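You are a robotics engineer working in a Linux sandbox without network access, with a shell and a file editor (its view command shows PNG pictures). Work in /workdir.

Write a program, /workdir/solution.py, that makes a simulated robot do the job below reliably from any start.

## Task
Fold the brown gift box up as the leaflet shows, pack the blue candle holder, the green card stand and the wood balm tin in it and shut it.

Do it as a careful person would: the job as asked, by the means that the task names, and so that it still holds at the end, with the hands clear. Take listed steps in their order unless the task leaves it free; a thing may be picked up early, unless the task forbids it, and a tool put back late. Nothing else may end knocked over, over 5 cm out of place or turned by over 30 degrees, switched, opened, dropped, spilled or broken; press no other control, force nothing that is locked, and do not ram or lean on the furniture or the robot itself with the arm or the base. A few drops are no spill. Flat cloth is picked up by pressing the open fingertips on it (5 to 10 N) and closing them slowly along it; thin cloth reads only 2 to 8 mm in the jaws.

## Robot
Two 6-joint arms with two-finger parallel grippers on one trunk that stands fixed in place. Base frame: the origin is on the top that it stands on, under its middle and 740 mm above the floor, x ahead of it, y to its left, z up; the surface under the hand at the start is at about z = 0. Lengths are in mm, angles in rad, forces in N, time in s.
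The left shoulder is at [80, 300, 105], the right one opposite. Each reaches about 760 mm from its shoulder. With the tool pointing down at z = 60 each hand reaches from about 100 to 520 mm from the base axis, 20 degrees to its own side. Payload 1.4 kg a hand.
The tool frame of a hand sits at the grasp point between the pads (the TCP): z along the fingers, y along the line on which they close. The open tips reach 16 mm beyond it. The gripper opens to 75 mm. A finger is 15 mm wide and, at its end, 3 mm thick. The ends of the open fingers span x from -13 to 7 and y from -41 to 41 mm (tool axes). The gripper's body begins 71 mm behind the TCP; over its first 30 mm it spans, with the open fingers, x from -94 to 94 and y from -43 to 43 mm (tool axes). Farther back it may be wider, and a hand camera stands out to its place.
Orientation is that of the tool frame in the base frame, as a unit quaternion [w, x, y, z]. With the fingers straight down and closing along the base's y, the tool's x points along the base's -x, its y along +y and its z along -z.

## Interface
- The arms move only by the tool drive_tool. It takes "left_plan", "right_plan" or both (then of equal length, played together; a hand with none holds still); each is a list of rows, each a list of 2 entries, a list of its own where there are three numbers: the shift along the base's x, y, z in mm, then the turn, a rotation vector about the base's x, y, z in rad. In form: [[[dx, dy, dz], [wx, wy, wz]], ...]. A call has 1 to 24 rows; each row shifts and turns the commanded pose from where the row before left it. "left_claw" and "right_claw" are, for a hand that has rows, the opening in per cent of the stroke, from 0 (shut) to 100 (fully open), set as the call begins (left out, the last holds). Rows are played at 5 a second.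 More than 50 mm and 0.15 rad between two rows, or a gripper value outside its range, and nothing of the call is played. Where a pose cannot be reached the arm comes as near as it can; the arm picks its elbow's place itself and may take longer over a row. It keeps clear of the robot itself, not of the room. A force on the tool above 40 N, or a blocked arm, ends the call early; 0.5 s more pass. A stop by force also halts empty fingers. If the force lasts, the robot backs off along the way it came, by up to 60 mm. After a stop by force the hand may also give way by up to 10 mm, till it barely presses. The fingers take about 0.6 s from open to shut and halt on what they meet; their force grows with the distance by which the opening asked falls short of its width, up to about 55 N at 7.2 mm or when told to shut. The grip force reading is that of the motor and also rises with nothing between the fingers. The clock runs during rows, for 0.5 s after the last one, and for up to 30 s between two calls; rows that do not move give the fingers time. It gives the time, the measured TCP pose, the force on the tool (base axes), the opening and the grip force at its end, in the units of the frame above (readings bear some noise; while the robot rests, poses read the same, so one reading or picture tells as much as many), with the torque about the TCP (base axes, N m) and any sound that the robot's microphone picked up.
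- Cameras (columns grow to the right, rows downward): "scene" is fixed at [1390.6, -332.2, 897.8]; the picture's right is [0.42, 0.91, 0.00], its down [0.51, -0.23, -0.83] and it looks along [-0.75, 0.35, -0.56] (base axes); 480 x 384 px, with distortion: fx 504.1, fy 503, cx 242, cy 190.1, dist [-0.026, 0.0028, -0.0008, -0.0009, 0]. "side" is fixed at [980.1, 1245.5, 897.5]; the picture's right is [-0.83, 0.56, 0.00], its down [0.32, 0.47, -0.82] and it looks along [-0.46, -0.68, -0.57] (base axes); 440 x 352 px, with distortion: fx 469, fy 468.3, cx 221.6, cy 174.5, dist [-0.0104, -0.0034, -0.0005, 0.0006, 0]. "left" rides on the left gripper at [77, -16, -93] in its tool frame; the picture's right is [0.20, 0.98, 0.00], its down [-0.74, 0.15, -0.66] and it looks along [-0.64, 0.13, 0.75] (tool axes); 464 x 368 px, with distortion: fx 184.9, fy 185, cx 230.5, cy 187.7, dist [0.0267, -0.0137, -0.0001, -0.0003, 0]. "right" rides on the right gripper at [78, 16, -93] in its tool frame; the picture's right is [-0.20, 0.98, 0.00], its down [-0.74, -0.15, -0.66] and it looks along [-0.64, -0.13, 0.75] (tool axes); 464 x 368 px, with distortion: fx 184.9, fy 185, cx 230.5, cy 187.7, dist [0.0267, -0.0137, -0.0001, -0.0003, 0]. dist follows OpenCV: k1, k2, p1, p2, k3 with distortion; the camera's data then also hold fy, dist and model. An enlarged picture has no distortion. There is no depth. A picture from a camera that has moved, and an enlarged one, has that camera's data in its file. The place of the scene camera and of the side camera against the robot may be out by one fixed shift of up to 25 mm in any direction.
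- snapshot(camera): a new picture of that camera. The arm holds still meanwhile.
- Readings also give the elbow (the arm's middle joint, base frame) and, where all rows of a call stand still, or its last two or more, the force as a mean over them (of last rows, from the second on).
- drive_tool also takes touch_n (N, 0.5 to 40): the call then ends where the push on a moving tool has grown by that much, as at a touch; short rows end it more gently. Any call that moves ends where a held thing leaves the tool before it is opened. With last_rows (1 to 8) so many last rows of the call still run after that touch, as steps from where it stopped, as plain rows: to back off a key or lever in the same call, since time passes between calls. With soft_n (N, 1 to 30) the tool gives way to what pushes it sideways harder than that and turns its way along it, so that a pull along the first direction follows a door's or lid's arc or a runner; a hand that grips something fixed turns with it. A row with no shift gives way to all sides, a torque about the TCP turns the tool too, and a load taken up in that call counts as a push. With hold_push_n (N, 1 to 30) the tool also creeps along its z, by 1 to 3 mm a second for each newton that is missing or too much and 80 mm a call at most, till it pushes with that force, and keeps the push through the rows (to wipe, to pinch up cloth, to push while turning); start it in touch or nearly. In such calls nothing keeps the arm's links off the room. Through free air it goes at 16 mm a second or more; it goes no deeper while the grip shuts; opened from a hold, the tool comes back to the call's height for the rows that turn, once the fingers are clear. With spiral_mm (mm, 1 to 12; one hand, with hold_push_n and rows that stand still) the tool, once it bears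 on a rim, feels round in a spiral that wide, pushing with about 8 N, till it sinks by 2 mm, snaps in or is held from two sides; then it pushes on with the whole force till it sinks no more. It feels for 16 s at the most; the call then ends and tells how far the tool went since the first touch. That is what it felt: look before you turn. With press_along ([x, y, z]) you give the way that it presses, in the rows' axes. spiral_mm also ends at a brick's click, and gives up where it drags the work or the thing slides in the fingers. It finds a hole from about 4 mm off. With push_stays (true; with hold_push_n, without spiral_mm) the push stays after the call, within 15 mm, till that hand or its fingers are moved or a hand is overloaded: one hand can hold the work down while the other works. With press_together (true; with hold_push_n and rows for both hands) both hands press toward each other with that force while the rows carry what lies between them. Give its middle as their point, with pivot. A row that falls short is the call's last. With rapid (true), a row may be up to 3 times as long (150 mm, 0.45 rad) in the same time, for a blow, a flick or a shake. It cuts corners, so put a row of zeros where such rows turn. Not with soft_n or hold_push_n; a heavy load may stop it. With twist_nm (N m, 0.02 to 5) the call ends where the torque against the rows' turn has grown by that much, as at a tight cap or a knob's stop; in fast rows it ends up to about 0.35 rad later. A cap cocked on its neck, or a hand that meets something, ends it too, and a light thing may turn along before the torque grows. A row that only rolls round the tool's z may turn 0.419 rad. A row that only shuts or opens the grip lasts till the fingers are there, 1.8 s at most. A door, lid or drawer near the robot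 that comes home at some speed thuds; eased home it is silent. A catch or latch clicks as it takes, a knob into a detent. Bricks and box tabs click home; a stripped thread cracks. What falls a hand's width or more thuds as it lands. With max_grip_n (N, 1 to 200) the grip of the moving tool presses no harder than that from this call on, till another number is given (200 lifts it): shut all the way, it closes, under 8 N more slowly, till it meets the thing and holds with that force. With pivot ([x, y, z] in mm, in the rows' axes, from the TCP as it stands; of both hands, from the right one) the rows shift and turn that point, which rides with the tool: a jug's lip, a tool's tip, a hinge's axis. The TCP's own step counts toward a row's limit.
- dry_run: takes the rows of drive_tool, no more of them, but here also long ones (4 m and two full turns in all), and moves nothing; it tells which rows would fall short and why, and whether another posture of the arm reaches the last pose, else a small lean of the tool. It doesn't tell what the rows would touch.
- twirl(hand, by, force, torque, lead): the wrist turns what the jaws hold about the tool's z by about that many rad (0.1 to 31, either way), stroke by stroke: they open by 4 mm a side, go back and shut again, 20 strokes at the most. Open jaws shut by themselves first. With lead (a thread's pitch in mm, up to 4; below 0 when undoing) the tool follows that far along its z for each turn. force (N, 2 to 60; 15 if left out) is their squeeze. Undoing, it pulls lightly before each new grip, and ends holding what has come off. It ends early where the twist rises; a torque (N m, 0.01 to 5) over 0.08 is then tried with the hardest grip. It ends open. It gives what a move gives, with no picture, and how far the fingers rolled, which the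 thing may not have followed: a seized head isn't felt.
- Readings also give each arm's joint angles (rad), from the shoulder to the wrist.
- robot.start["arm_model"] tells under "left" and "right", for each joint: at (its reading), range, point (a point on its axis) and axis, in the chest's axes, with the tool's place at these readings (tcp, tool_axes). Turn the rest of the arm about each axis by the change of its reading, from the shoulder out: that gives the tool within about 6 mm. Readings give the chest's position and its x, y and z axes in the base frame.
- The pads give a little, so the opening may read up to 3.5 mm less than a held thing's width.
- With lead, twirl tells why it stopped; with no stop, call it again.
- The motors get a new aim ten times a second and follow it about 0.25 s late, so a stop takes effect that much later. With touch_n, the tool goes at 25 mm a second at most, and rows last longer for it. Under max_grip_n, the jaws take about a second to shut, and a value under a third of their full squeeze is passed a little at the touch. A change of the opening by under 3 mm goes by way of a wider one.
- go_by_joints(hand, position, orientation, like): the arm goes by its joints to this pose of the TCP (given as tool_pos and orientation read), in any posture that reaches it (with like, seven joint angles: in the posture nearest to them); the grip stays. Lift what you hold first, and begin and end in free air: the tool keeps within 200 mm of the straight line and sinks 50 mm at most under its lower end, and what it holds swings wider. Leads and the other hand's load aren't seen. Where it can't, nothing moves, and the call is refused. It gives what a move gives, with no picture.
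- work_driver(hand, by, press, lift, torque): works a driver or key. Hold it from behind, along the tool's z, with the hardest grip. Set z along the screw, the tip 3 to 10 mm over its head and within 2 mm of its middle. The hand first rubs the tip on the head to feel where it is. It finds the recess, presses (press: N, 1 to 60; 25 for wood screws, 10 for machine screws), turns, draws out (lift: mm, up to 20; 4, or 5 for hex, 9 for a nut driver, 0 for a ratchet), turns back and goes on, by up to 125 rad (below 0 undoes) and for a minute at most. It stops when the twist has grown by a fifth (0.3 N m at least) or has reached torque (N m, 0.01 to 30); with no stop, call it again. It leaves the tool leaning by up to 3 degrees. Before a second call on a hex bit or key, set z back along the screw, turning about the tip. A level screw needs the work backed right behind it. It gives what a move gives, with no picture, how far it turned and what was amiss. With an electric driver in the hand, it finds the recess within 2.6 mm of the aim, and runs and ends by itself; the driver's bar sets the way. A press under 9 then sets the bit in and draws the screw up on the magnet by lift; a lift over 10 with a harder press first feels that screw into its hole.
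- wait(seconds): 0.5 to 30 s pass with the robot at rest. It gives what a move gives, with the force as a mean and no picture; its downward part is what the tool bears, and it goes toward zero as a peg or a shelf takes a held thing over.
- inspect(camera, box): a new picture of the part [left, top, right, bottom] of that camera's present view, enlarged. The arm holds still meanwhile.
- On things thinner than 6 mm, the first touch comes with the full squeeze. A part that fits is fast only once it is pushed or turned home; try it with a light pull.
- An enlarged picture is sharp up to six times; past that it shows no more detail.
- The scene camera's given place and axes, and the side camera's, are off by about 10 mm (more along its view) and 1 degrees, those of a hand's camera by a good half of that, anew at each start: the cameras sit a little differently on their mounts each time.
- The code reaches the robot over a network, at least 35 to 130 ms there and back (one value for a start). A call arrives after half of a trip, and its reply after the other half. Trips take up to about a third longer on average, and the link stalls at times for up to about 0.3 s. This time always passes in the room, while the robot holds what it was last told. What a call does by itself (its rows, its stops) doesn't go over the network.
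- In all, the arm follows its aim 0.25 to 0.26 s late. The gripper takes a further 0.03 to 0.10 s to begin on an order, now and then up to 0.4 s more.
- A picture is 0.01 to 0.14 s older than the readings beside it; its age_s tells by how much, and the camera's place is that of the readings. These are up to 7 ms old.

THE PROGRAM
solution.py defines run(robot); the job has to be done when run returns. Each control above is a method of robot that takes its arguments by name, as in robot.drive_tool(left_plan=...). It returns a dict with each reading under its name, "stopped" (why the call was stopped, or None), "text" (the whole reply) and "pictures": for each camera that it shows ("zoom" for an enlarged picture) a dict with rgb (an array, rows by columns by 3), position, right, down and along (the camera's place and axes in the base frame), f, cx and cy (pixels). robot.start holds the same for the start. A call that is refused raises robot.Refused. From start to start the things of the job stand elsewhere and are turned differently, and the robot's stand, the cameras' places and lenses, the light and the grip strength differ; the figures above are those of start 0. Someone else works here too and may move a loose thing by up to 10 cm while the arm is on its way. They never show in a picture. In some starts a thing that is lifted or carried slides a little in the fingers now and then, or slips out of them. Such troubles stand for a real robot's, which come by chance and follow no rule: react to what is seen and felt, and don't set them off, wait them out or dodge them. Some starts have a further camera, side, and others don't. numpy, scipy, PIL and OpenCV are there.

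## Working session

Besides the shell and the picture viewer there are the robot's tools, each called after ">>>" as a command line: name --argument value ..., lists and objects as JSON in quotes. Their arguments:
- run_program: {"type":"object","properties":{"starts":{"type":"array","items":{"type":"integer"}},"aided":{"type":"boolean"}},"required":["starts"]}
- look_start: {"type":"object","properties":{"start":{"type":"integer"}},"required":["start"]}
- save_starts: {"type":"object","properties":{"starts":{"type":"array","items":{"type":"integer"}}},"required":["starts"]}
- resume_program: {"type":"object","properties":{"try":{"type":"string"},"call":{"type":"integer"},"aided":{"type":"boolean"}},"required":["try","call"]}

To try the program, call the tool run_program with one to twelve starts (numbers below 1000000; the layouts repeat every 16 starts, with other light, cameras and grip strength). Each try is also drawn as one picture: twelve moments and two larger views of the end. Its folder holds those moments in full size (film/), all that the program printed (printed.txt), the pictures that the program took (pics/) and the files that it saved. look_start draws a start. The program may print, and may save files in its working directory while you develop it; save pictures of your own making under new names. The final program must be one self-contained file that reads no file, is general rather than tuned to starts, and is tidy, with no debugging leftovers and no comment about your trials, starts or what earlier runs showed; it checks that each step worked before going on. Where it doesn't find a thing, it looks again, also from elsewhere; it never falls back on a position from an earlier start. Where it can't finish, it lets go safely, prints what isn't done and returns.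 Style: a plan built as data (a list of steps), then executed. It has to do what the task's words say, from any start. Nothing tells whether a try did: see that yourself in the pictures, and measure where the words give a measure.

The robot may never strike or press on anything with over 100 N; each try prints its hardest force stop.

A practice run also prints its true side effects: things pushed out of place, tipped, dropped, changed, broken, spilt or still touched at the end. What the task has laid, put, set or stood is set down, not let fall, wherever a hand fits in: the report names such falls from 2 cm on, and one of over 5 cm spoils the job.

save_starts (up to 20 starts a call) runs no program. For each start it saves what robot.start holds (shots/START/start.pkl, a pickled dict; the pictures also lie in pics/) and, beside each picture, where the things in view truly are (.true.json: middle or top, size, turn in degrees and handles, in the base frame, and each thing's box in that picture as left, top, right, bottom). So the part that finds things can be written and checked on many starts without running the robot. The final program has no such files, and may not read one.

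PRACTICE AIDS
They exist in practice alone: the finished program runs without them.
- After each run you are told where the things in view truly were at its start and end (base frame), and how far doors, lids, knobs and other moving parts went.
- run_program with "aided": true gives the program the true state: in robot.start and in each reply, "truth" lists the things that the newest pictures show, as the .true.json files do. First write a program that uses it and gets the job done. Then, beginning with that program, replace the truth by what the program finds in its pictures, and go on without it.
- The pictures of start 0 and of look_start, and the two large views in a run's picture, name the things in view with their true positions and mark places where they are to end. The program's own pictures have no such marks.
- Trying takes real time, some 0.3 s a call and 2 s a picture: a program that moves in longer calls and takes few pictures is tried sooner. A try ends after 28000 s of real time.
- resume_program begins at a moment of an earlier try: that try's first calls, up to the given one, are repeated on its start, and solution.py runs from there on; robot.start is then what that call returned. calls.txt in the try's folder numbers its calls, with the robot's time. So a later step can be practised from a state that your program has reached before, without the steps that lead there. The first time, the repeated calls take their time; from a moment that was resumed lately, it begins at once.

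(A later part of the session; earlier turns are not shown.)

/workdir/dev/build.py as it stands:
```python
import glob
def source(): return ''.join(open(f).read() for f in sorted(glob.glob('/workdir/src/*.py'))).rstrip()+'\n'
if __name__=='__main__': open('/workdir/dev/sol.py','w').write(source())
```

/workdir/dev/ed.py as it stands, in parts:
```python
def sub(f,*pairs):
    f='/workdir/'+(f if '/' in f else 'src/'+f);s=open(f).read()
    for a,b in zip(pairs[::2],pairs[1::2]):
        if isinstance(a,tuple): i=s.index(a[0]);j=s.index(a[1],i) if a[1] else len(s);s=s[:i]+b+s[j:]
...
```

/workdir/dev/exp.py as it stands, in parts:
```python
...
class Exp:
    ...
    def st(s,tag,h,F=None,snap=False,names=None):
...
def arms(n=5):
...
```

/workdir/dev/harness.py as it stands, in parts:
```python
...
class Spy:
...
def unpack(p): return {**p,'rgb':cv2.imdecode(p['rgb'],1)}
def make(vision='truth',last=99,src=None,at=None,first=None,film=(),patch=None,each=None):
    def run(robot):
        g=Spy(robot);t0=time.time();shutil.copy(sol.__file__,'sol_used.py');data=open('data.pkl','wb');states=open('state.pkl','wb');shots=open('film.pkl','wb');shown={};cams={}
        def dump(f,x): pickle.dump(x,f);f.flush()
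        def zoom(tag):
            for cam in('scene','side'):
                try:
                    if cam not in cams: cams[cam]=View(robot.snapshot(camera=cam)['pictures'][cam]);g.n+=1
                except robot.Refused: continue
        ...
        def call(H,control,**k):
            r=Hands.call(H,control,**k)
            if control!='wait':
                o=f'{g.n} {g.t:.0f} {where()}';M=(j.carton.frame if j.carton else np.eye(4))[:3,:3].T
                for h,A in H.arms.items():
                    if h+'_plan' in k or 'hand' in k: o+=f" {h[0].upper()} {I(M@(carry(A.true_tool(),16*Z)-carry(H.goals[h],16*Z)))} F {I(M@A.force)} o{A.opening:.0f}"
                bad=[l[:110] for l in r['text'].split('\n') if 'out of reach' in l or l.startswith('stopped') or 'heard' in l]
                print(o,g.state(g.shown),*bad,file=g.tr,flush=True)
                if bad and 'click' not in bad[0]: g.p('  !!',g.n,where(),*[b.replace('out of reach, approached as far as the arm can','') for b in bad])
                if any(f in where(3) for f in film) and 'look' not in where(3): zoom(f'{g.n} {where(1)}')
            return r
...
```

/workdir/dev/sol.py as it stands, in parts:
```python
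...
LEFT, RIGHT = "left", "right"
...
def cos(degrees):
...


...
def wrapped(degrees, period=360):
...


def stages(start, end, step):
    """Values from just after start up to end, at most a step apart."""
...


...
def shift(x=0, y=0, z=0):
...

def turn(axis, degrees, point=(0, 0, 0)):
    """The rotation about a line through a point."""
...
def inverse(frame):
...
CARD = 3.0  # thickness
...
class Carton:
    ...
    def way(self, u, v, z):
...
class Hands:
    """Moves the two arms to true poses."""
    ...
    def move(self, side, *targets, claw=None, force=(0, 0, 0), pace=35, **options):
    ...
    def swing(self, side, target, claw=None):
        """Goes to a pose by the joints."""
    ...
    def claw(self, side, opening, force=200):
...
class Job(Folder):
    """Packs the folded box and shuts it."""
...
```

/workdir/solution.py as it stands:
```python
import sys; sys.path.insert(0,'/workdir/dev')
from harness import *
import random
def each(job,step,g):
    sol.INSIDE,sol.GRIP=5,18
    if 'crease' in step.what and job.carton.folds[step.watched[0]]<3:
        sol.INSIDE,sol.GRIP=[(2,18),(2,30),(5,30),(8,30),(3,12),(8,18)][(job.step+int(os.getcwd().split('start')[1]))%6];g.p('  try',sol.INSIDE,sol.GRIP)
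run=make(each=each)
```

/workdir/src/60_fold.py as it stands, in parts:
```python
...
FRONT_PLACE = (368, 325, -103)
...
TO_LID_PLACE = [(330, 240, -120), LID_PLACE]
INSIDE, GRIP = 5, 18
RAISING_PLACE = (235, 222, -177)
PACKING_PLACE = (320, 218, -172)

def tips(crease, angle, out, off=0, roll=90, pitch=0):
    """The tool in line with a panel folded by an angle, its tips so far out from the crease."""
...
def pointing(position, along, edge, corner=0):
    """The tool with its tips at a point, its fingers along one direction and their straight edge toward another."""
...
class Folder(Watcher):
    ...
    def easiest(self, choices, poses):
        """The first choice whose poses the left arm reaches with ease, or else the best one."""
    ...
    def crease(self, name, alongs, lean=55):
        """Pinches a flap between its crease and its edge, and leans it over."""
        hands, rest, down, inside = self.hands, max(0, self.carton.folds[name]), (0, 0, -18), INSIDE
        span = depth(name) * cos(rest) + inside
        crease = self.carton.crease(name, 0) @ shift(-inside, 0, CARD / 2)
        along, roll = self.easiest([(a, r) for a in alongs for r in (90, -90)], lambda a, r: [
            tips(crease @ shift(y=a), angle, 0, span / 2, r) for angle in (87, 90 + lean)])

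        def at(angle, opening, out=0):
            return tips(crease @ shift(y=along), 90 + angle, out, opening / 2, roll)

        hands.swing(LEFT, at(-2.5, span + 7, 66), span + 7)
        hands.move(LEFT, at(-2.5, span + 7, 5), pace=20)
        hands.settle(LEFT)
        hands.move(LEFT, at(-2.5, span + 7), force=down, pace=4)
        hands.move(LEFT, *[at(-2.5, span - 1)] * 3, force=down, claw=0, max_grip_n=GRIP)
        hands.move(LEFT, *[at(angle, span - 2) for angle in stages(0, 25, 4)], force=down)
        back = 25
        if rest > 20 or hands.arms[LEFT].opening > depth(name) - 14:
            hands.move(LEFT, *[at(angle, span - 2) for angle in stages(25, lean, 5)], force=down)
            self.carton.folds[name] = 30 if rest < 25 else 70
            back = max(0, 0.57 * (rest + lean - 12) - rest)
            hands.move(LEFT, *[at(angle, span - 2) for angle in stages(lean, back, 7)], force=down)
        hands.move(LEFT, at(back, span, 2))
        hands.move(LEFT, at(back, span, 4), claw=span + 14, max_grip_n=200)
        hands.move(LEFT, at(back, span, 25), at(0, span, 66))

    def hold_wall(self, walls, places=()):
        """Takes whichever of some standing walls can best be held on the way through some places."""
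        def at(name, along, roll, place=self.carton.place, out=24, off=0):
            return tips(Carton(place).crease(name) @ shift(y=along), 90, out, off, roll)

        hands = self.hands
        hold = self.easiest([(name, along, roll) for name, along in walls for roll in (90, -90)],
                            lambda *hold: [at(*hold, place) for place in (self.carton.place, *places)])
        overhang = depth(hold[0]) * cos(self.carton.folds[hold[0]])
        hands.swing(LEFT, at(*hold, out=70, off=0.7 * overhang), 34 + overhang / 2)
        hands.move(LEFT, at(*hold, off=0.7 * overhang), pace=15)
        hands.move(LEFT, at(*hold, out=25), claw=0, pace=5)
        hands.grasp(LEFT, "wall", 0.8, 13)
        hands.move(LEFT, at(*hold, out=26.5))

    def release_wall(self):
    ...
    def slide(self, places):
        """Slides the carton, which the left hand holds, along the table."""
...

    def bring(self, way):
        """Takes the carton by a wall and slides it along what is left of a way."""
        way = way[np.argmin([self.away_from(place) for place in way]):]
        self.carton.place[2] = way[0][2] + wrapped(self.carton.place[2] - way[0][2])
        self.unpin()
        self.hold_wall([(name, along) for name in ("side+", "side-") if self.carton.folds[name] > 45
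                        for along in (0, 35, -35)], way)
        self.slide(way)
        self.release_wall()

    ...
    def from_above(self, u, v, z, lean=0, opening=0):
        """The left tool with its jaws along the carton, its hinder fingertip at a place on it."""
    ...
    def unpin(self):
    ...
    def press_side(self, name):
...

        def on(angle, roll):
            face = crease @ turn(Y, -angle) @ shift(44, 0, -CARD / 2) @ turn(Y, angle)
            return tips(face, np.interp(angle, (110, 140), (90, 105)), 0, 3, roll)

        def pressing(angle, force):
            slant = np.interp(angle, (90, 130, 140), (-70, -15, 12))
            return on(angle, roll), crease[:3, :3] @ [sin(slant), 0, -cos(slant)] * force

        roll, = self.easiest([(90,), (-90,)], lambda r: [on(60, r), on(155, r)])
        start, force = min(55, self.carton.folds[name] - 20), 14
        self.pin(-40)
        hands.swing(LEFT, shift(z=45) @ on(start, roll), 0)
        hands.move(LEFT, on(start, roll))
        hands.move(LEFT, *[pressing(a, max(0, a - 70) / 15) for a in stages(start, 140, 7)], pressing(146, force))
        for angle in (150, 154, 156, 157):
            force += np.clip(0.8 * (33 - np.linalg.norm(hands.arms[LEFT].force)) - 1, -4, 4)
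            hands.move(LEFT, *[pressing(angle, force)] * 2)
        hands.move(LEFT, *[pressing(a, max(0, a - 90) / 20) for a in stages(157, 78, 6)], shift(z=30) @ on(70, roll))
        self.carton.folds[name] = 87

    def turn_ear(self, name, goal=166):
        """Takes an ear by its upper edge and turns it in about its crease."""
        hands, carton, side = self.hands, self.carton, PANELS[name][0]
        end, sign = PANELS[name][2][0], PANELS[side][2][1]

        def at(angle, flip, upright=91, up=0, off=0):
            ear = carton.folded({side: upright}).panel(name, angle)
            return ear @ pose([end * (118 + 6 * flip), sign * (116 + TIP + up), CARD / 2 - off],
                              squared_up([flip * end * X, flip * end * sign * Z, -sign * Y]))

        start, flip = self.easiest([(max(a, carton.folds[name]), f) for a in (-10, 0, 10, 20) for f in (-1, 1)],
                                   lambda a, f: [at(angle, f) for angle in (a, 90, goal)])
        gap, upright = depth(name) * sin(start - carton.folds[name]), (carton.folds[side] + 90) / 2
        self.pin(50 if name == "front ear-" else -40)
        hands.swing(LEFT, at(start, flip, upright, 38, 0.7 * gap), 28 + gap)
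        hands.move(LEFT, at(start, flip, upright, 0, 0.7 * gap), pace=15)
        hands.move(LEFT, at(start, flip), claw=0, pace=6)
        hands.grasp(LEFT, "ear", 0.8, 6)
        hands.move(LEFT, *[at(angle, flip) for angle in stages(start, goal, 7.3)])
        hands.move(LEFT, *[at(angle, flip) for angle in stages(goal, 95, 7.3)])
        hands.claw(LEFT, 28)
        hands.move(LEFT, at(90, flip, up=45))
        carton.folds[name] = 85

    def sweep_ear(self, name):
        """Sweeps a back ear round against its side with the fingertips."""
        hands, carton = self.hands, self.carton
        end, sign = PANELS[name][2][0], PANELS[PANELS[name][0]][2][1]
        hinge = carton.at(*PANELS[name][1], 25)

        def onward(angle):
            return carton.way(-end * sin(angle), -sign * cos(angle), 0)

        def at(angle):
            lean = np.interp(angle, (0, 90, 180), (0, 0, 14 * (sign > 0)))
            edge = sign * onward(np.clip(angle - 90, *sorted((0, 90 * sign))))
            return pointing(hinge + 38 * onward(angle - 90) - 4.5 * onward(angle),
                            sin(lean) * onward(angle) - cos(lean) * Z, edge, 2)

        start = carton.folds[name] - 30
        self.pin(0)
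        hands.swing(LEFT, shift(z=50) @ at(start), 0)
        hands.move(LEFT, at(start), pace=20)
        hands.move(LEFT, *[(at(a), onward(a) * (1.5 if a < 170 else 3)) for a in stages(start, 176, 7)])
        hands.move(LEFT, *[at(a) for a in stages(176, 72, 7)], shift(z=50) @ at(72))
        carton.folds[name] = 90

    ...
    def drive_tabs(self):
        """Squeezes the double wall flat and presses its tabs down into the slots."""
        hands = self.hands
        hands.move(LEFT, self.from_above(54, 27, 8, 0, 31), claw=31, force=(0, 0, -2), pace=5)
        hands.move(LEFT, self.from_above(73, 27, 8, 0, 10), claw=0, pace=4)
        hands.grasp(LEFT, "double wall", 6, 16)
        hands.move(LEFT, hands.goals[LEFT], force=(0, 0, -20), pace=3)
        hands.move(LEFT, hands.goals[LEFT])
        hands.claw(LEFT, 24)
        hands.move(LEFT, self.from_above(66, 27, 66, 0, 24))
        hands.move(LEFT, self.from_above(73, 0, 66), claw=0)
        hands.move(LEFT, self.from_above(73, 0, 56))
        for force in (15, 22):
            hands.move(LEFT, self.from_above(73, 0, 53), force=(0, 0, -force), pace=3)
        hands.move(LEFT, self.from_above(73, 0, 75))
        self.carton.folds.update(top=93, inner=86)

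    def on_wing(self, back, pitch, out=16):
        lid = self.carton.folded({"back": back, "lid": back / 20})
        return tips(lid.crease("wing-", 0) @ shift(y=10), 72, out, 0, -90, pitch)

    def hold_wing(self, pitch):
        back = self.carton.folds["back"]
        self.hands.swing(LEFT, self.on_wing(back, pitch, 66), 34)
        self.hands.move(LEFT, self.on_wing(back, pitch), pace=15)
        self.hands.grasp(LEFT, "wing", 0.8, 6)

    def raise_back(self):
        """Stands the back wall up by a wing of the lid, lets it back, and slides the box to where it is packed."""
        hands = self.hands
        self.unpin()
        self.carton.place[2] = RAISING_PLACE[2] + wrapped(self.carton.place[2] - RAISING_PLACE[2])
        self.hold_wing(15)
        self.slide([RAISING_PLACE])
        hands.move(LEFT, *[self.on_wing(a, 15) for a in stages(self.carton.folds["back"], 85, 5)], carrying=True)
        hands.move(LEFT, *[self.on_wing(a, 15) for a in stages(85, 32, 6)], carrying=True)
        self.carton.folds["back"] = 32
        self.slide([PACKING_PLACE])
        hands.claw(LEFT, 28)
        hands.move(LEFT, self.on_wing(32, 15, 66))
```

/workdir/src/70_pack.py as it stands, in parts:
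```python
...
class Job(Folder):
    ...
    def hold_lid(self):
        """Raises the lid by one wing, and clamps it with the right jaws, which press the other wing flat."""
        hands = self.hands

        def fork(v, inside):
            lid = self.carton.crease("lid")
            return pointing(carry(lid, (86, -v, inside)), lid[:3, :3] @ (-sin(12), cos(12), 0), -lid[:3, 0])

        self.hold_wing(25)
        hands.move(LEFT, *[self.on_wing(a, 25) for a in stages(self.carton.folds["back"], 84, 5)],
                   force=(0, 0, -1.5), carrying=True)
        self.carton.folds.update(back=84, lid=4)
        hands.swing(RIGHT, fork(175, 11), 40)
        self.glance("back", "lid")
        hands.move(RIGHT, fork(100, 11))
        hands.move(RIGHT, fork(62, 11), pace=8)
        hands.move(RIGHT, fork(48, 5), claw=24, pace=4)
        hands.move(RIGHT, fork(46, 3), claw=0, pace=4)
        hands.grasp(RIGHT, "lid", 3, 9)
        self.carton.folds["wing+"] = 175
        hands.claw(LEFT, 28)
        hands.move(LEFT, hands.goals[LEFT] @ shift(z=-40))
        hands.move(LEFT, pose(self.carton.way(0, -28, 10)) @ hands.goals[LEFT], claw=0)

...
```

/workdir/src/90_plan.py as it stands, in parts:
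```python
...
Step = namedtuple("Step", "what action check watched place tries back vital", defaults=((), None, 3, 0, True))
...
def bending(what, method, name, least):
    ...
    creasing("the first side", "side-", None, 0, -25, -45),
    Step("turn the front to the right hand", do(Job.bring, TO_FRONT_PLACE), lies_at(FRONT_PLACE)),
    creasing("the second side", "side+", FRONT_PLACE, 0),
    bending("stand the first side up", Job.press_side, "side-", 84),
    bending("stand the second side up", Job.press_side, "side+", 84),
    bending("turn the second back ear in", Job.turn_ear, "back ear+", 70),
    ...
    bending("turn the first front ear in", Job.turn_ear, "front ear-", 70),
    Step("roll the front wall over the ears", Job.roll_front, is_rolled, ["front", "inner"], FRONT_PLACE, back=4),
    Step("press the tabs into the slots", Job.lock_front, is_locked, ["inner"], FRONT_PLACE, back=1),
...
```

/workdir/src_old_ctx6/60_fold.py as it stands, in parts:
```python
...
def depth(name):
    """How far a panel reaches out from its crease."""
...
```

```bash
cd /workdir && cat runs/058*/solution.py | cut -c1-260; cut -c1-170 runs/058*/out.txt | head -40; cut -c1-170 runs/060*/out.txt | head -12
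```

```text
import sys; sys.path.insert(0,'/workdir/dev')
from fr import *
@guarded
def run(robot):
    J,H,R,N0,L,U,push=kit(robot,'057_start5')
    def N(t,h=LEFT,z=1):
        J.g.tag=t
        if z: J.zoom((-80,0,60),480,('side',))
        J.note(t,h,'scene');J.g.log.pop()
    F=J.carton.frame;M=F[:3,:3]
    def RT(p): return point(carry(F,p),M@(-.45,-.6,-1),M@(1,-.4,0))
    def LT(p): return point(carry(F,p),M@(-.4,.4,-1),M@(0,1,0),5)
    H.move(RIGHT,shift(0,-150,40)@H.goals[RIGHT]);H.swing(LEFT,LT((-200,-80,100)))
    H.swing(RIGHT,RT((78,72,100)),claw=0);H.move(RIGHT,RT((78,72,58)));H.move(RIGHT,RT((78,72,53)),force=(0,0,-16),pace=4);N('pin',RIGHT)
    for s in(1,):
        def at(a,z=32): return point(carry(F,(-78.4-36*cos(a)-8*sin(a),s*(86.5-36*sin(a)+8*cos(a)),z)),-Z,M@(sin(hd),-s*cos(hd),0))
        hd=88
        H.swing(LEFT,at(45,75),claw=0);H.move(LEFT,at(45),pace=15)
        H.move(LEFT,*[(at(a),M@(sin(a),-s*cos(a),0)*(1.5 if a<170 else 3)) for a in stages(45,178,8)]);N('swept')
        H.move(LEFT,*[at(a) for a in stages(178,70,12)],at(70,75));N('off',z=0)
    J.look();F=J.carton.frame
    def W(b,w=100,out=0): return LT(carry(lidat((0,0,0),b,0,w).crease('wing-'),(25,-20,-1.5-out)))
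    H.swing(LEFT,shift(z=60)@W(0,70,15))
    H.move(LEFT,W(0,70,15));H.move(LEFT,W(0),force=M@(0,3,0),pace=6);N('wing')
    b0=0
    for b1 in(8,20,50,92):
        H.move(LEFT,*[(W(b),M@(1.5*sin(b),3,1.5*cos(b))) for b in stages(b0,b1,3)]);N(f'b{b1}');b0=b1
        if J.g.folds['back']<b1/2: break
    else:
        H.move(LEFT,*[(W(b),M@(0,3,0)) for b in stages(b0,38,6)]);H.move(LEFT,W(38,70,25),pace=8);N('rest');return
    H.move(LEFT,shift(z=40)@H.goals[LEFT]);J.look()
    def G(b,out=16): return tips(lidat(J.carton.place,b,0).crease('wing-',0)@shift(y=10),72,out,0,roll,pitch)
    pitch,roll=J.pick(LEFT,[(p,r) for p in(15,-15) for r in(90,-90)],lambda p,r:[tips(lidat(J.carton.place,b,0).crease('wing-',0)@shift(y=10),72,16,0,r,p) for b in(0,80)])
    J.g.p(pitch,roll,[H.arms[LEFT].room(G(b)).round() for b in(0,40,80,90)])
    H.swing(LEFT,G(0,60),claw=28);H.move(LEFT,G(0),pace=15);H.claw(LEFT,0);H.wait();N('grasp');b0=0
    for b1 in(20,50,80):
        H.move(LEFT,*[G(b) for b in stages(b0,b1,5)]);N(f'g{b1}');b0=b1
    H.move(LEFT,*[G(b) for b in stages(b0,35,6)]);H.claw(LEFT,28);H.move(LEFT,G(35,60));N('rest')
pin t559 r lag 5 9 -13 F 2 7 24 o0 | 218 226 -171 t0 be+=63 be-=90 flap=75 front=90 fe+=90 fe-=91 inner=86 side+=90 side-=90 top=93 wing+=69 wing-=72
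swept t568 l lag -3 4 1 F 1 -4 -2 o0 | 221 225 -173 t0 be+=172
off t571 l lag -0 1 -0 F -1 -0 -1 o0 | 221 226 -173 t0 be+=90
wing t577 l lag 0 7 2 F -2 -2 -1 o0 | 227 222 -177 t0 wing-=73
b8 t578 l lag -1 9 5 F -2 -1 -1 o0 | 228 221 -177 t0 wing-=72
15 -90 [np.float64(1.0), np.float64(41.0), np.float64(21.0), np.float64(11.0)]
grasp t586 l lag -1 2 1 F -5 -1 4 o2 | 228 222 -178 t0 
g20 t588 l lag -3 1 -0 F -6 -0 -0 o2 | 228 222 -177 t3 back=8 lid=7
g50 t590 l lag -8 -1 3 F -3 -1 1 o2 | 227 223 -177 t5 back=29 lid=16
g80 t592 l lag -3 -3 5 F -2 -0 1 o2 | 226 225 -176 t2 back=70 lid=7
rest t597 l lag 0 1 -4 F -0 1 -1 o28 | 228 224 -177 t0 back=23 lid=1
real 127
up t668 l lag -4 0 1 F -2 -0 3 o2 | 307 211 -171 t0 back=70 be+=90 be-=90 flap=75 front=89 fe+=90 fe-=90 inner=86 lid=15 side+=90 side-=90 top=93 wing+=69 wing-=73
in t675 r lag -0 4 -0 F 4 6 -0 o40 | 307 213 -171 t0 wing+=122
clamp t677 r lag 4 1 -1 F 5 4 1 o4 | 301 220 -173 t0 back=67 lid=17 wing+=172 wing-=76
alone t679 r lag 4 1 -1 F 2 1 0 o4 | 301 221 -174 t0 wing-=72
[ 97.9 -81.4   0.2] [-0.6 56.9  2.7]
l28 t681 r lag -12 4 3 F -6 -1 1 o4 | 323 226 -183 t1 back=90 flap=55 lid=25
  !! 683.7 ['stopped in row 9 (left hand): the held thing left the tool; the commanded pose is now the measured one']
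wing in t688 l lag 2 5 2 F -1 -2 1 o0 | 322 218 -185 t9 flap=63 lid=32 wing-=56
l52 t691 l lag 4 6 3 F -1 -1 0 o0 | 318 223 -188 t4 lid=50 wing-=46
l66 t694 r lag 3 -3 6 F -0 -1 3 o4 | 318 224 -190 t1 be+=94 lid=64 wing-=22
flap in t702 l lag -6 1 5 F 2 0 2 o0 | 317 222 -190 t2 be+=92 be-=92 flap=78 lid=66 wing-=20
l79 t704 l lag -6 -2 6 F 3 0 5 o0 | 319 222 -190 t0 be+=90 flap=80 lid=75 wing-=7
```

```bash
cd /workdir && f(){ ./t 064_start$1 $2 $3 | sed 's/crease//;s/stopped in row/STOP/;s/(left hand).*//' | cut -d' ' -f1,3- | grep -v ":78[678]"; echo; }; f 5 589 632; f 13 607 636; python3 - <<'E'
import re,glob,collections
D=collections.defaultdict(list)
for f in glob.glob('/workdir/runs/064*/trace.txt'):
    for l in open(f):
        m=re.match(r'(\d+) \d+ (\S+).*? [LR] \S+ \S+ \S+ F (\S+) (\S+) (\S+)',l)
        if m and not('start3' in f and int(m[1])>630): D[m[2]].append(sum(float(x)**2 for x in m.groups()[2:])**.5)
for k,v in D.items():
    if max(v)>24: v=sorted(v);print(k,len(v),[round(v[int(q*(len(v)-1))]) for q in(0,.25,.5,.75,.9,1)])
E
```

```text
592 :789 L 5 -3 -5 F 1 -1 25 o50 | 229 233 -146 
593 :790 L 1 -2 -6 F -4 -2 26 o46 | 230 234 -146 
594 :791 L 7 -2 -10 F 2 -3 27 o44 | 230 234 -146 flap=34
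595 :794 L 5 -2 -11 F -2 -0 16 o36 | 228 232 -146 flap=59 w-=60
596 :797 L 4 -3 -10 F 2 -1 22 o36 | 228 232 -146 flap=28
597 :798 L -3 1 1 F 2 -1 -1 o25 | 225 230 -146 flap=24 STOP 2 
598 :798 L -0 -0 -1 F -0 0 -1 o13 R -0 -0 0 F 0 1 -0 o75 | 225 230 -146 
599 :799 L -5 1 1 F -1 1 0 o57 | 224 229 -146 
600 :800 L 1 -1 0 F 4 -0 -1 o57 | 224 229 -146 
611 :789 L 4 -2 -5 F -0 -2 26 o49 | 224 229 -146 
612 :790 L 1 -2 -6 F -3 -1 27 o45 | 226 229 -146 
613 :791 L 4 -3 -9 F 0 -3 22 o36 | 225 229 -146 flap=56
614 :794 L 5 -3 -10 F 1 -1 17 o29 | 225 229 -146 flap=91
615 :797 L -0 -2 -6 F 2 -2 25 o27 | 228 229 -146 flap=52
616 :798 L -5 1 4 F 1 -2 9 o24 | 228 229 -146 flap=56
617 :799 L -1 -1 0 F 0 -1 -0 o56 | 228 229 -146 flap=45
618 :800 L -0 -1 -0 F 3 -0 -1 o56 | 228 229 -146 
629 :789 L 5 -3 -6 F -1 -2 26 o40 | 228 229 -146 
630 :790 L 7 -3 -6 F -2 -1 26 o27 | 229 229 -146 flap=60
631 :791 L 12 -1 -7 F 5 -3 12 o4 | 227 228 -146 flap=104 STOP 7 
632 let_go:876 :659 L 2 -1 -5 F 2 -2 1 o4 | 224 227 -146 flap=102

610 :789 L 2 0 -5 F -1 1 25 o49 | 239 223 -144 
611 :790 L 1 1 -5 F -1 0 23 o42 | 239 224 -144 
612 :791 L 2 -1 -7 F 1 1 25 o34 | 239 224 -145 flap=55
613 :794 L 1 0 -7 F 1 -0 18 o31 | 239 224 -145 flap=88
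614 :797 L 1 -1 -5 F 2 0 24 o30 | 239 224 -145 flap=48
615 :798 L -1 -0 4 F 3 0 6 o23 | 239 224 -145 flap=57
616 :799 L -1 -0 1 F 3 -1 -0 o55 | 239 224 -145 flap=43
617 :800 L 1 -2 1 F 3 -1 -2 o55 | 239 224 -145 
628 :789 L 2 1 -5 F -3 3 27 o41 | 239 224 -145 
629 :790 L 8 -0 -5 F -0 2 26 o19 | 239 224 -145 flap=66
630 :791 L 13 -1 -12 F 4 2 24 o3 | 239 225 -145 flap=111
631 :794 L 7 -1 -16 F 1 2 22 o12 | 238 226 -145 flap=126 w+=61
632 :797 L 14 -2 -7 F 3 2 26 o3 | 238 226 -145 flap=94
633 :798 L 6 -2 -0 F 4 -2 -1 o3 | 242 231 -145 
634 :799 L 2 -0 -2 F 0 -0 -1 o48 | 243 231 -145 flap=67
635 :800 L 1 0 0 F 4 -2 -2 o48 | 243 231 -145 

crease:789 50 [22, 24, 24, 25, 25, 27]
crease:790 50 [22, 24, 25, 26, 27, 31]
crease:791 50 [13, 22, 24, 25, 25, 27]
crease:794 48 [6, 17, 19, 20, 23, 25]
crease:797 48 [7, 22, 24, 25, 26, 27]
turn_ear:920 35 [1, 2, 3, 12, 15, 27]
roll_front:985 11 [25, 26, 26, 27, 27, 28]
roll_front:994 11 [4, 13, 23, 24, 24, 25]
roll_front:1003 11 [3, 7, 20, 24, 25, 29]
roll_front:1004 11 [4, 7, 27, 29, 30, 38]
roll_front:1008 24 [1, 4, 7, 17, 36, 41]
roll_front:1010 52 [1, 2, 2, 16, 25, 28]
```

```bash
cd /workdir && cat dev/ed.py && python3 - <<'E'
import sys; sys.path.insert(0,'dev')
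from ed import sub
sub('src/60_fold.py',
'INSIDE, GRIP = 5, 18\nRAISING_PLACE = (235, 222, -177)\n','',
('        hands, rest, down, inside = self.hands','        crease = self.carton.crease(name, 0) @ shift(-inside'),
'''        hands, rest, inside = self.hands, max(0, self.carton.folds[name]), 5
        span = depth(name) * cos(rest) + inside
        # A flap that stands up well is clamped between the pads; a low one is only held by its edge.
        width, down = (14, (0, 0, -13)) if rest > 35 else (span - 2, (0, 0, -18))
''',
('        hands.move(LEFT, *[at(-2.5, span - 1)] * 3','    def hold_wall'),
'''        hands.move(LEFT, *[at(-2.5, w) for w in np.linspace(span, width, 4)], force=down, claw=0, max_grip_n=30)
        hands.move(LEFT, *[at(angle, width) for angle in stages(0, 25, 4)], force=down)
        back = 25
        if rest > 20 or hands.arms[LEFT].opening > depth(name) - 14:
            hands.move(LEFT, *[at(angle, width) for angle in stages(25, lean, 5)], force=down)
            self.carton.folds[name] = 70 if rest > 35 else rest + 21
            back = max(0, 0.57 * (rest + lean - 12) - rest)
            hands.move(LEFT, *[at(angle, width) for angle in stages(lean, back, 7)], force=down)
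        hands.move(LEFT, at(back, width, 2))
        hands.move(LEFT, at(back, span, 4), claw=span + 14, max_grip_n=200)
        hands.move(LEFT, at(back, span, 25), at(0, span, 66))

''',
'    def bring(self, way):','''    def draw_out(self):
        """Draws the blank away from the robot with its lid raised, so that it takes nothing along."""
        hands, frame = self.hands, self.carton.frame
        self.hold_wall([("side-", along) for along in (-35, 0)])
        hold, raised = inverse(frame) @ hands.goals[LEFT], turn(Y, 5, 187 * X)
        hands.move(LEFT, frame @ raised @ hold, pace=6, carrying=True)
        hands.move(LEFT, frame @ shift(90) @ raised @ hold, frame @ shift(90) @ hold, pace=20, carrying=True)
        self.carton.place[:2] = self.carton.at(90, 0, 0)[:2]
        self.release_wall()

    def right_side(self, name):
        self.hold_wall([(name, 0)])
        self.release_wall()

    def bring(self, way):''',
('        def on(angle, roll):\n            face','    def turn_ear'),
'''        def on(angle, roll):
            return tips(crease @ turn(Y, -angle) @ shift(42, 0, -CARD / 2) @ turn(Y, angle), 90, 0, 3, roll)

        def pressing(angles, force):
            return [(on(angle, roll), -crease[:3, :3] @ [np.interp(angle, (60, 110, 160), (0, 3, force / 3)), 0,
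                                                         np.interp(angle, (90, 130, 160), (0, 4, force))])
                    for angle in angles]

        roll, = self.easiest([(90,), (-90,)], lambda r: [on(60, r), on(160, r)])
        start, force = min(55, self.carton.folds[name] - 20), 15
        self.pin(-40)
        hands.swing(LEFT, shift(z=45) @ on(start, roll), 0)
        hands.move(LEFT, on(start, roll))
        hands.move(LEFT, *pressing([*stages(start, 130, 8), *stages(130, 160, 5)], force))
        for _ in range(4):
            force += np.clip(0.6 * (34 - np.linalg.norm(hands.arms[LEFT].force)), -3, 2)
            hands.move(LEFT, *pressing([145, 130, 125, *stages(125, 160, 7)], force))
        hands.move(LEFT, *pressing(stages(150, 75, 7), 8), shift(z=30) @ on(70, roll))
        self.carton.folds[name] = 85

''',
'''        self.pin(0)
        hands.swing(LEFT, shift(z=50) @ at(start), 0)
''','''        hands.swing(LEFT, shift(z=50) @ at(start), 0)
        self.pin(0)
''',
'''        hands.claw(LEFT, 24)
        hands.move(LEFT, self.from_above(66, 27, 66, 0, 24))
        hands.move(LEFT, self.from_above(73, 0, 66), claw=0)
''','''        hands.claw(LEFT, 40)
        hands.move(LEFT, self.from_above(58, 27, 76, 0, 40))
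        hands.move(LEFT, self.from_above(73, 0, 76), claw=0, pace=12)
''',
('    def raise_back(self):','        hands.claw(LEFT, 28)\n        hands.move(LEFT, self.on_wing(32, 15, 66))'),
'''    def raise_back(self):
        """Slides the box by a wing of the lid to where it is packed, and stands the back wall up by that wing."""
        hands = self.hands
        self.unpin()
        self.carton.place[2] = PACKING_PLACE[2] + wrapped(self.carton.place[2] - PACKING_PLACE[2])
        self.hold_wing(15)
        self.slide([PACKING_PLACE])
        pin = pointing(self.carton.at(35, 15, 3), self.carton.way(-0.1, -0.7, -1), self.carton.way(1, 0, 0))
        hands.swing(RIGHT, shift(z=90) @ pin, 0)
        hands.move(RIGHT, shift(z=8) @ pin, pace=20)
        hands.move(RIGHT, pin, force=(0, 0, -13), pace=4)
        hands.move(LEFT, *[self.on_wing(a, 15) for a in stages(self.carton.folds["back"], 80, 5)], carrying=True)
        hands.move(LEFT, *[self.on_wing(a, 15) for a in stages(80, 32, 6)], carrying=True)
        self.carton.folds["back"] = 28
        hands.move(RIGHT, shift(z=8) @ pin, shift(z=90) @ pin)
        self.unpin()
''')
sub('src/90_plan.py',
'    Step("turn the front to','''    Step("draw the blank out", Job.draw_out, lambda job: job.carton.crease("flap")[0, 3] > 20),
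    Step("turn the front to''',
'"side-", 84)','"side-", 82)','"side+", 84)','"side+", 82)',
'    Step("roll the front wall over the ears", Job.roll_front, is_rolled, ["front", "inner"], FRONT_PLACE, back=4),',
'''    bending("right the first side", Job.right_side, "side-", 80),
    Step("roll the front wall over the ears", Job.roll_front, is_rolled, ["front", "inner"], FRONT_PLACE, back=5),''')
sub('dev/harness.py',
"patch=None,each=None):","patch=None,each=None,limit=2100):",
"            r=Hands.call(H,control,**k)\n","            r=Hands.call(H,control,**k)\n            if time.time()-t0>limit or g.tilt>40 or g.things.get('red t-shirt',{'centre':[-99]})['centre'][0]>40: raise RuntimeError('guard')\n")
E
sed -n 1,80p dev/fake.py | cut -c1-220
cat > solution.py <<'E'
import sys; sys.path.insert(0,'/workdir/dev')
from harness import *
run=make(last=3 if os.getcwd().endswith('start3') else 99)
E
python3 dev/build.py && python3 dev/fake.py 3 99 1 | grep -v shut | tail -30
```

```text
def sub(f,*pairs):
    f='/workdir/'+(f if '/' in f else 'src/'+f);s=open(f).read()
    for a,b in zip(pairs[::2],pairs[1::2]):
        if isinstance(a,tuple): i=s.index(a[0]);j=s.index(a[1],i) if a[1] else len(s);s=s[:i]+b+s[j:]
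        else: assert a in s,a; s=s.replace(a,b)
    open(f,'w').write(s)
"""offline check of the whole plan: python3 dev/fake.py START [first last]  (arms follow at once, folds go as expected)"""
import sys,os,pickle,traceback,json,glob; sys.path[:0]=['/workdir/dev']
from body import *
import sol; sol.STIFFNESS=sol.STIFFNESS*1e6
def truth(n): return {t['name']:t for f in sorted(glob.glob(f'/workdir/shots/{n}/pics/*.true.json')) for t in (lambda j:j if isinstance(j,list) else j['things'])(json.load(open(f)))}
def where(): return ' '.join(f'{f.name}:{f.lineno}' for f in traceback.extract_stack() if f.filename.endswith('sol.py') and f.name not in('execute','attempt','<lambda>','play','drive','call','move'))
class Fake:
    class Refused(Exception): pass
    def __init__(s,n):
        s.start=pickle.load(open(f'/workdir/shots/{n}/start.pkl','rb'));s.r={**s.start,'text':'','stopped':None};s.A={h:Arm(s.start,h) for h in(LEFT,RIGHT)};s.calls=0;s.pics=0
    def wait(s,**k): s.r['t']+=.6;s.calls+=1;return s.r
    go_by_joints=wait
    def drive_tool(s,**k):
        G=[];Lf=[];hit={};w=where();low=99
        for h,a in s.A.items():
            if h+'_claw' in k: a.opening=s.r[h+'_opening']=k[h+'_claw']*.75
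        for i in range(len(k.get('left_plan') or k['right_plan'])):
            for h,a in s.A.items():
                if h+'_plan' in k:
                    row=np.array(k[h+'_plan'][i]);assert (np.linalg.norm(row,axis=1)<=[50,.15]).all()
                    a.joints=a.solve(advance(a.forward(a.joints),row.ravel()),a.joints)
            b=[balls(a) for a in s.A.values()];G.append(gap(*b));Lf.append(leaflet(b[0]))
            m=b[0] if 'left_plan' in k else b[1];q=m[(m[:,4]>2)&(m[:,4]<8)];low=min(low,(q[:,2]-q[:,3]).min())
            if s.job.carton is not None:
                m=m[(m[:,4]>2)&(m[:,4]<8+('swing' in w))]
                for j,F in enumerate(s.job.carton.panels()):
                    p=carry(inverse(F),m[:,:3]);o=np.array(PANELS[NAMES[j]][3]);d=np.linalg.norm(p-np.clip(p,[*o.min(0),0],[*o.max(0),3]),axis=1)-m[:,3]
                    k2=NAMES[j]+'/'+PART[int(m[d.argmin(),4])]
                    if d.min()<6: hit[k2]=min(hit.get(k2,9),round(d.min()))
        if min(G)[0]<32: print(s.step,w,'gap %.0f %s %s'%min(G))
        if min(Lf)[0]<35: print(s.step,w,'leaflet %.0f %s'%min(Lf))
        if low<15: print(s.step,w,'low %.0f'%low)
        if hit: print(s.step,w,'near',hit)
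        for h,a in s.A.items():
            T=a.forward(a.joints);s.r[h+'_tool_pos']=T[:3,3];s.r[h+'_orientation']=np.roll(Rotation.from_matrix(T[:3,:3]).as_quat(),1);s.r[h+'_joint angles']=np.insert(a.joints,2,0)
            if h+'_plan' in k:
                r=a.room(s.job.hands.goals[h])
                if r<3 and 'survey' not in w: print(s.step,w,h,'room %.0f'%r,'z %.0f'%T[2,3],np.degrees(a.joints[3:]).round())
        s.r['t']+=.2*len(k.get('left_plan') or k['right_plan'])
        return s.wait()
def main(n,last=99,quiet=0):
    R=Fake(n);T=truth(n);b=T['brown gift box']
    class J(Job):
        def picture(s,h): s.hands.wait();R.pics+=1
        def learn(s,v): return Carton([*b['centre'][:2],b['yaw']-90])
        def fit(s,v,n):
            if len(v)<2: print(R.step,'only',len(v),'views')
            return s.carton
        def find(s,t): return (*T[t.name]['centre'][:2],T[t.name].get('yaw',0))
    j=R.job=J(R);j.hands.grasp=lambda h,*a:j.hands.claw(h,0)
    for i,st in enumerate(PLAN[:last]):
        R.step=i;t=R.r['t']
        if i in(2,4): j.carton.folds['side-' if i==2 else 'side+']=70
        if i in(12,13): j.carton.folds[st.watched[0]]=65
        sol.attempt(j,st)
        if not quiet: print(f'[{i} {st.what} {R.r["t"]-t:.0f}s]',end=' ' )
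    print('\n',n,round(R.r['t']),'s',R.calls,'calls',R.pics,'pictures')
if __name__=='__main__':
    for n in eval('['+sys.argv[1]+']'): main(n,*map(int,sys.argv[2:]))
10 turn_ear:939 gap 30 finger body
12 roll_front:1010 near {'inner/column': 4}
12 roll_front:1011 near {'inner/column': -13}
12 roll_front:1016 gap 12 body body
12 roll_front:1017 gap -1 body body
12 roll_front:1018 gap -8 body body
12 roll_front:1019 gap 15 body body
18 look:728 swing:628 leaflet 28 stalk
19 crease:786 swing:628 left room -2 z 83 [ 81.  89. -64.]
20 raise_back:1065 slide:830 left room -785 z 31 [79. 73. -7.]
20 raise_back:1069 near {'front/body': 3, 'top/body': 3, 'side+/body': 3, 'inner/body': 6, 'front ear+/body': 5}

 3 771 s 476 calls 84 pictures
```

```bash
cd /workdir && python3 - <<'E'
import sys; sys.path.insert(0,'dev')
from ed import sub
sub('dev/fake.py',("        if i in(2,4)","        sol.attempt"),"""        if 'square' in st.what: j.carton.folds[st.watched[0]]=65
        if 'draw' in st.what and st.check(j): continue
""","        if not quiet: print(f'[","        if 'crease' in st.what: j.carton.folds[st.watched[0]]=70\n        if not quiet: print(f'[")
sub('60_fold.py','def on_wing(self, back, pitch, out=16)','def on_wing(self, back, out=16)','72, out, 0, -90, pitch)','72, out, 0, -90, 25)',
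'def hold_wing(self, pitch)','def hold_wing(self)','on_wing(back, pitch, 66)','on_wing(back, 66)','on_wing(back, pitch)','on_wing(back)','hold_wing(15)','hold_wing()','on_wing(a, 15)','on_wing(a)','on_wing(32, 15, 66)','on_wing(32, 66)',
'self.carton.at(35, 15, 3), self.carton.way(-0.1, -0.7, -1)','self.carton.at(35, 5, 3), self.carton.way(-0.05, -0.55, -1)')
sub('70_pack.py','hold_wing(25)','hold_wing()','on_wing(a, 25)','on_wing(a)')
E
python3 dev/build.py && python3 dev/fake.py 3,8 99 1 | grep -v shut | tail -30
```

```text
12 roll_front:1019 gap 15 body body
14 sweep_ear:961 swing:628 left room 2 z 90 [ 83.  90. -27.]
18 look:728 swing:628 leaflet 28 stalk
19 crease:786 swing:628 left room -2 z 83 [ 81.  89. -64.]
20 raise_back:1064 hold_wing:1055 swing:628 left room -8 z 79 [84. 73. -6.]
20 raise_back:1064 hold_wing:1056 leaflet 35 upper
20 raise_back:1064 hold_wing:1056 left room 2 z 31 [84. 72. -4.]
20 raise_back:1064 hold_wing:1057 claw:631 leaflet 35 upper
20 raise_back:1064 hold_wing:1057 claw:631 left room 2 z 31 [84. 72. -4.]
20 raise_back:1065 slide:830 left room -1420 z 32 [82. 74. -9.]

 3 769 s 474 calls 84 pictures
1 crease:786 swing:628 left room -1 z 84 [83. 92. 39.]
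3 bring:859 hold_wall:811 swing:628 left room 2 z 87 [84. 90. 35.]
10 turn_ear:939 gap 31 finger body
12 roll_front:1016 gap 12 body body
12 roll_front:1017 gap -1 body body
12 roll_front:1018 gap -7 body body
12 roll_front:1019 gap 15 body body
14 sweep_ear:961 swing:628 left room 2 z 90 [ 84.  90. -27.]
18 look:728 swing:628 leaflet 27 stalk
19 crease:786 swing:628 left room -2 z 83 [ 82.  89. -64.]
20 raise_back:1064 hold_wing:1055 swing:628 left room -8 z 79 [84. 73. -6.]
20 raise_back:1064 hold_wing:1056 leaflet 35 upper
20 raise_back:1064 hold_wing:1056 left room 2 z 31 [84. 72. -4.]
20 raise_back:1064 hold_wing:1057 claw:631 leaflet 35 upper
20 raise_back:1064 hold_wing:1057 claw:631 left room 2 z 31 [84. 72. -4.]
20 raise_back:1065 slide:830 left room -1428 z 32 [82. 74. -9.]

 8 747 s 459 calls 82 pictures
```

```bash
cd /workdir && python3 - <<'E'
import sys; sys.path.insert(0,'dev')
from ed import sub
sub('60_fold.py','def on_wing(self, back, out=16)','def on_wing(self, back, pitch=-5, out=16)','72, out, 0, -90, 25)','72, out, 0, -90, pitch)',
'def hold_wing(self)','def hold_wing(self, pitch=-5)','on_wing(back, 66)','on_wing(back, pitch, 66)','on_wing(back)','on_wing(back, pitch)','on_wing(32, 66)','on_wing(32, out=66)')
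sub('70_pack.py','hold_wing()','hold_wing(25)','self.on_wing(a)','self.on_wing(a, 25)')
E
python3 dev/build.py && python3 dev/fake.py 5 99 1 | grep "^2[0-3]"
```

```text
20 raise_back:1070 low -1
20 raise_back:1070 near {'side-/stalk': -5}
20 raise_back:1070 left room 0 z 118 [-59.  62.   2.]
20 raise_back:1071 low 11
20 raise_back:1071 near {'side-/stalk': -5}
```

```bash
cd /workdir && sed -i 's/pitch=-5/pitch=5/; s/self.carton.folds\["back"\], 80, 5)/self.carton.folds["back"], 73, 5)/; s/stages(80, 32, 6)/stages(73, 32, 6)/' src/60_fold.py && python3 dev/build.py && python3 dev/fake.py 5 99 1 | grep "^2[0-3]"
```

```text
20 raise_back:1065 slide:830 left room -7 z 31 [77. 72. -5.]
20 raise_back:1070 near {'side-/stalk': 3}
```

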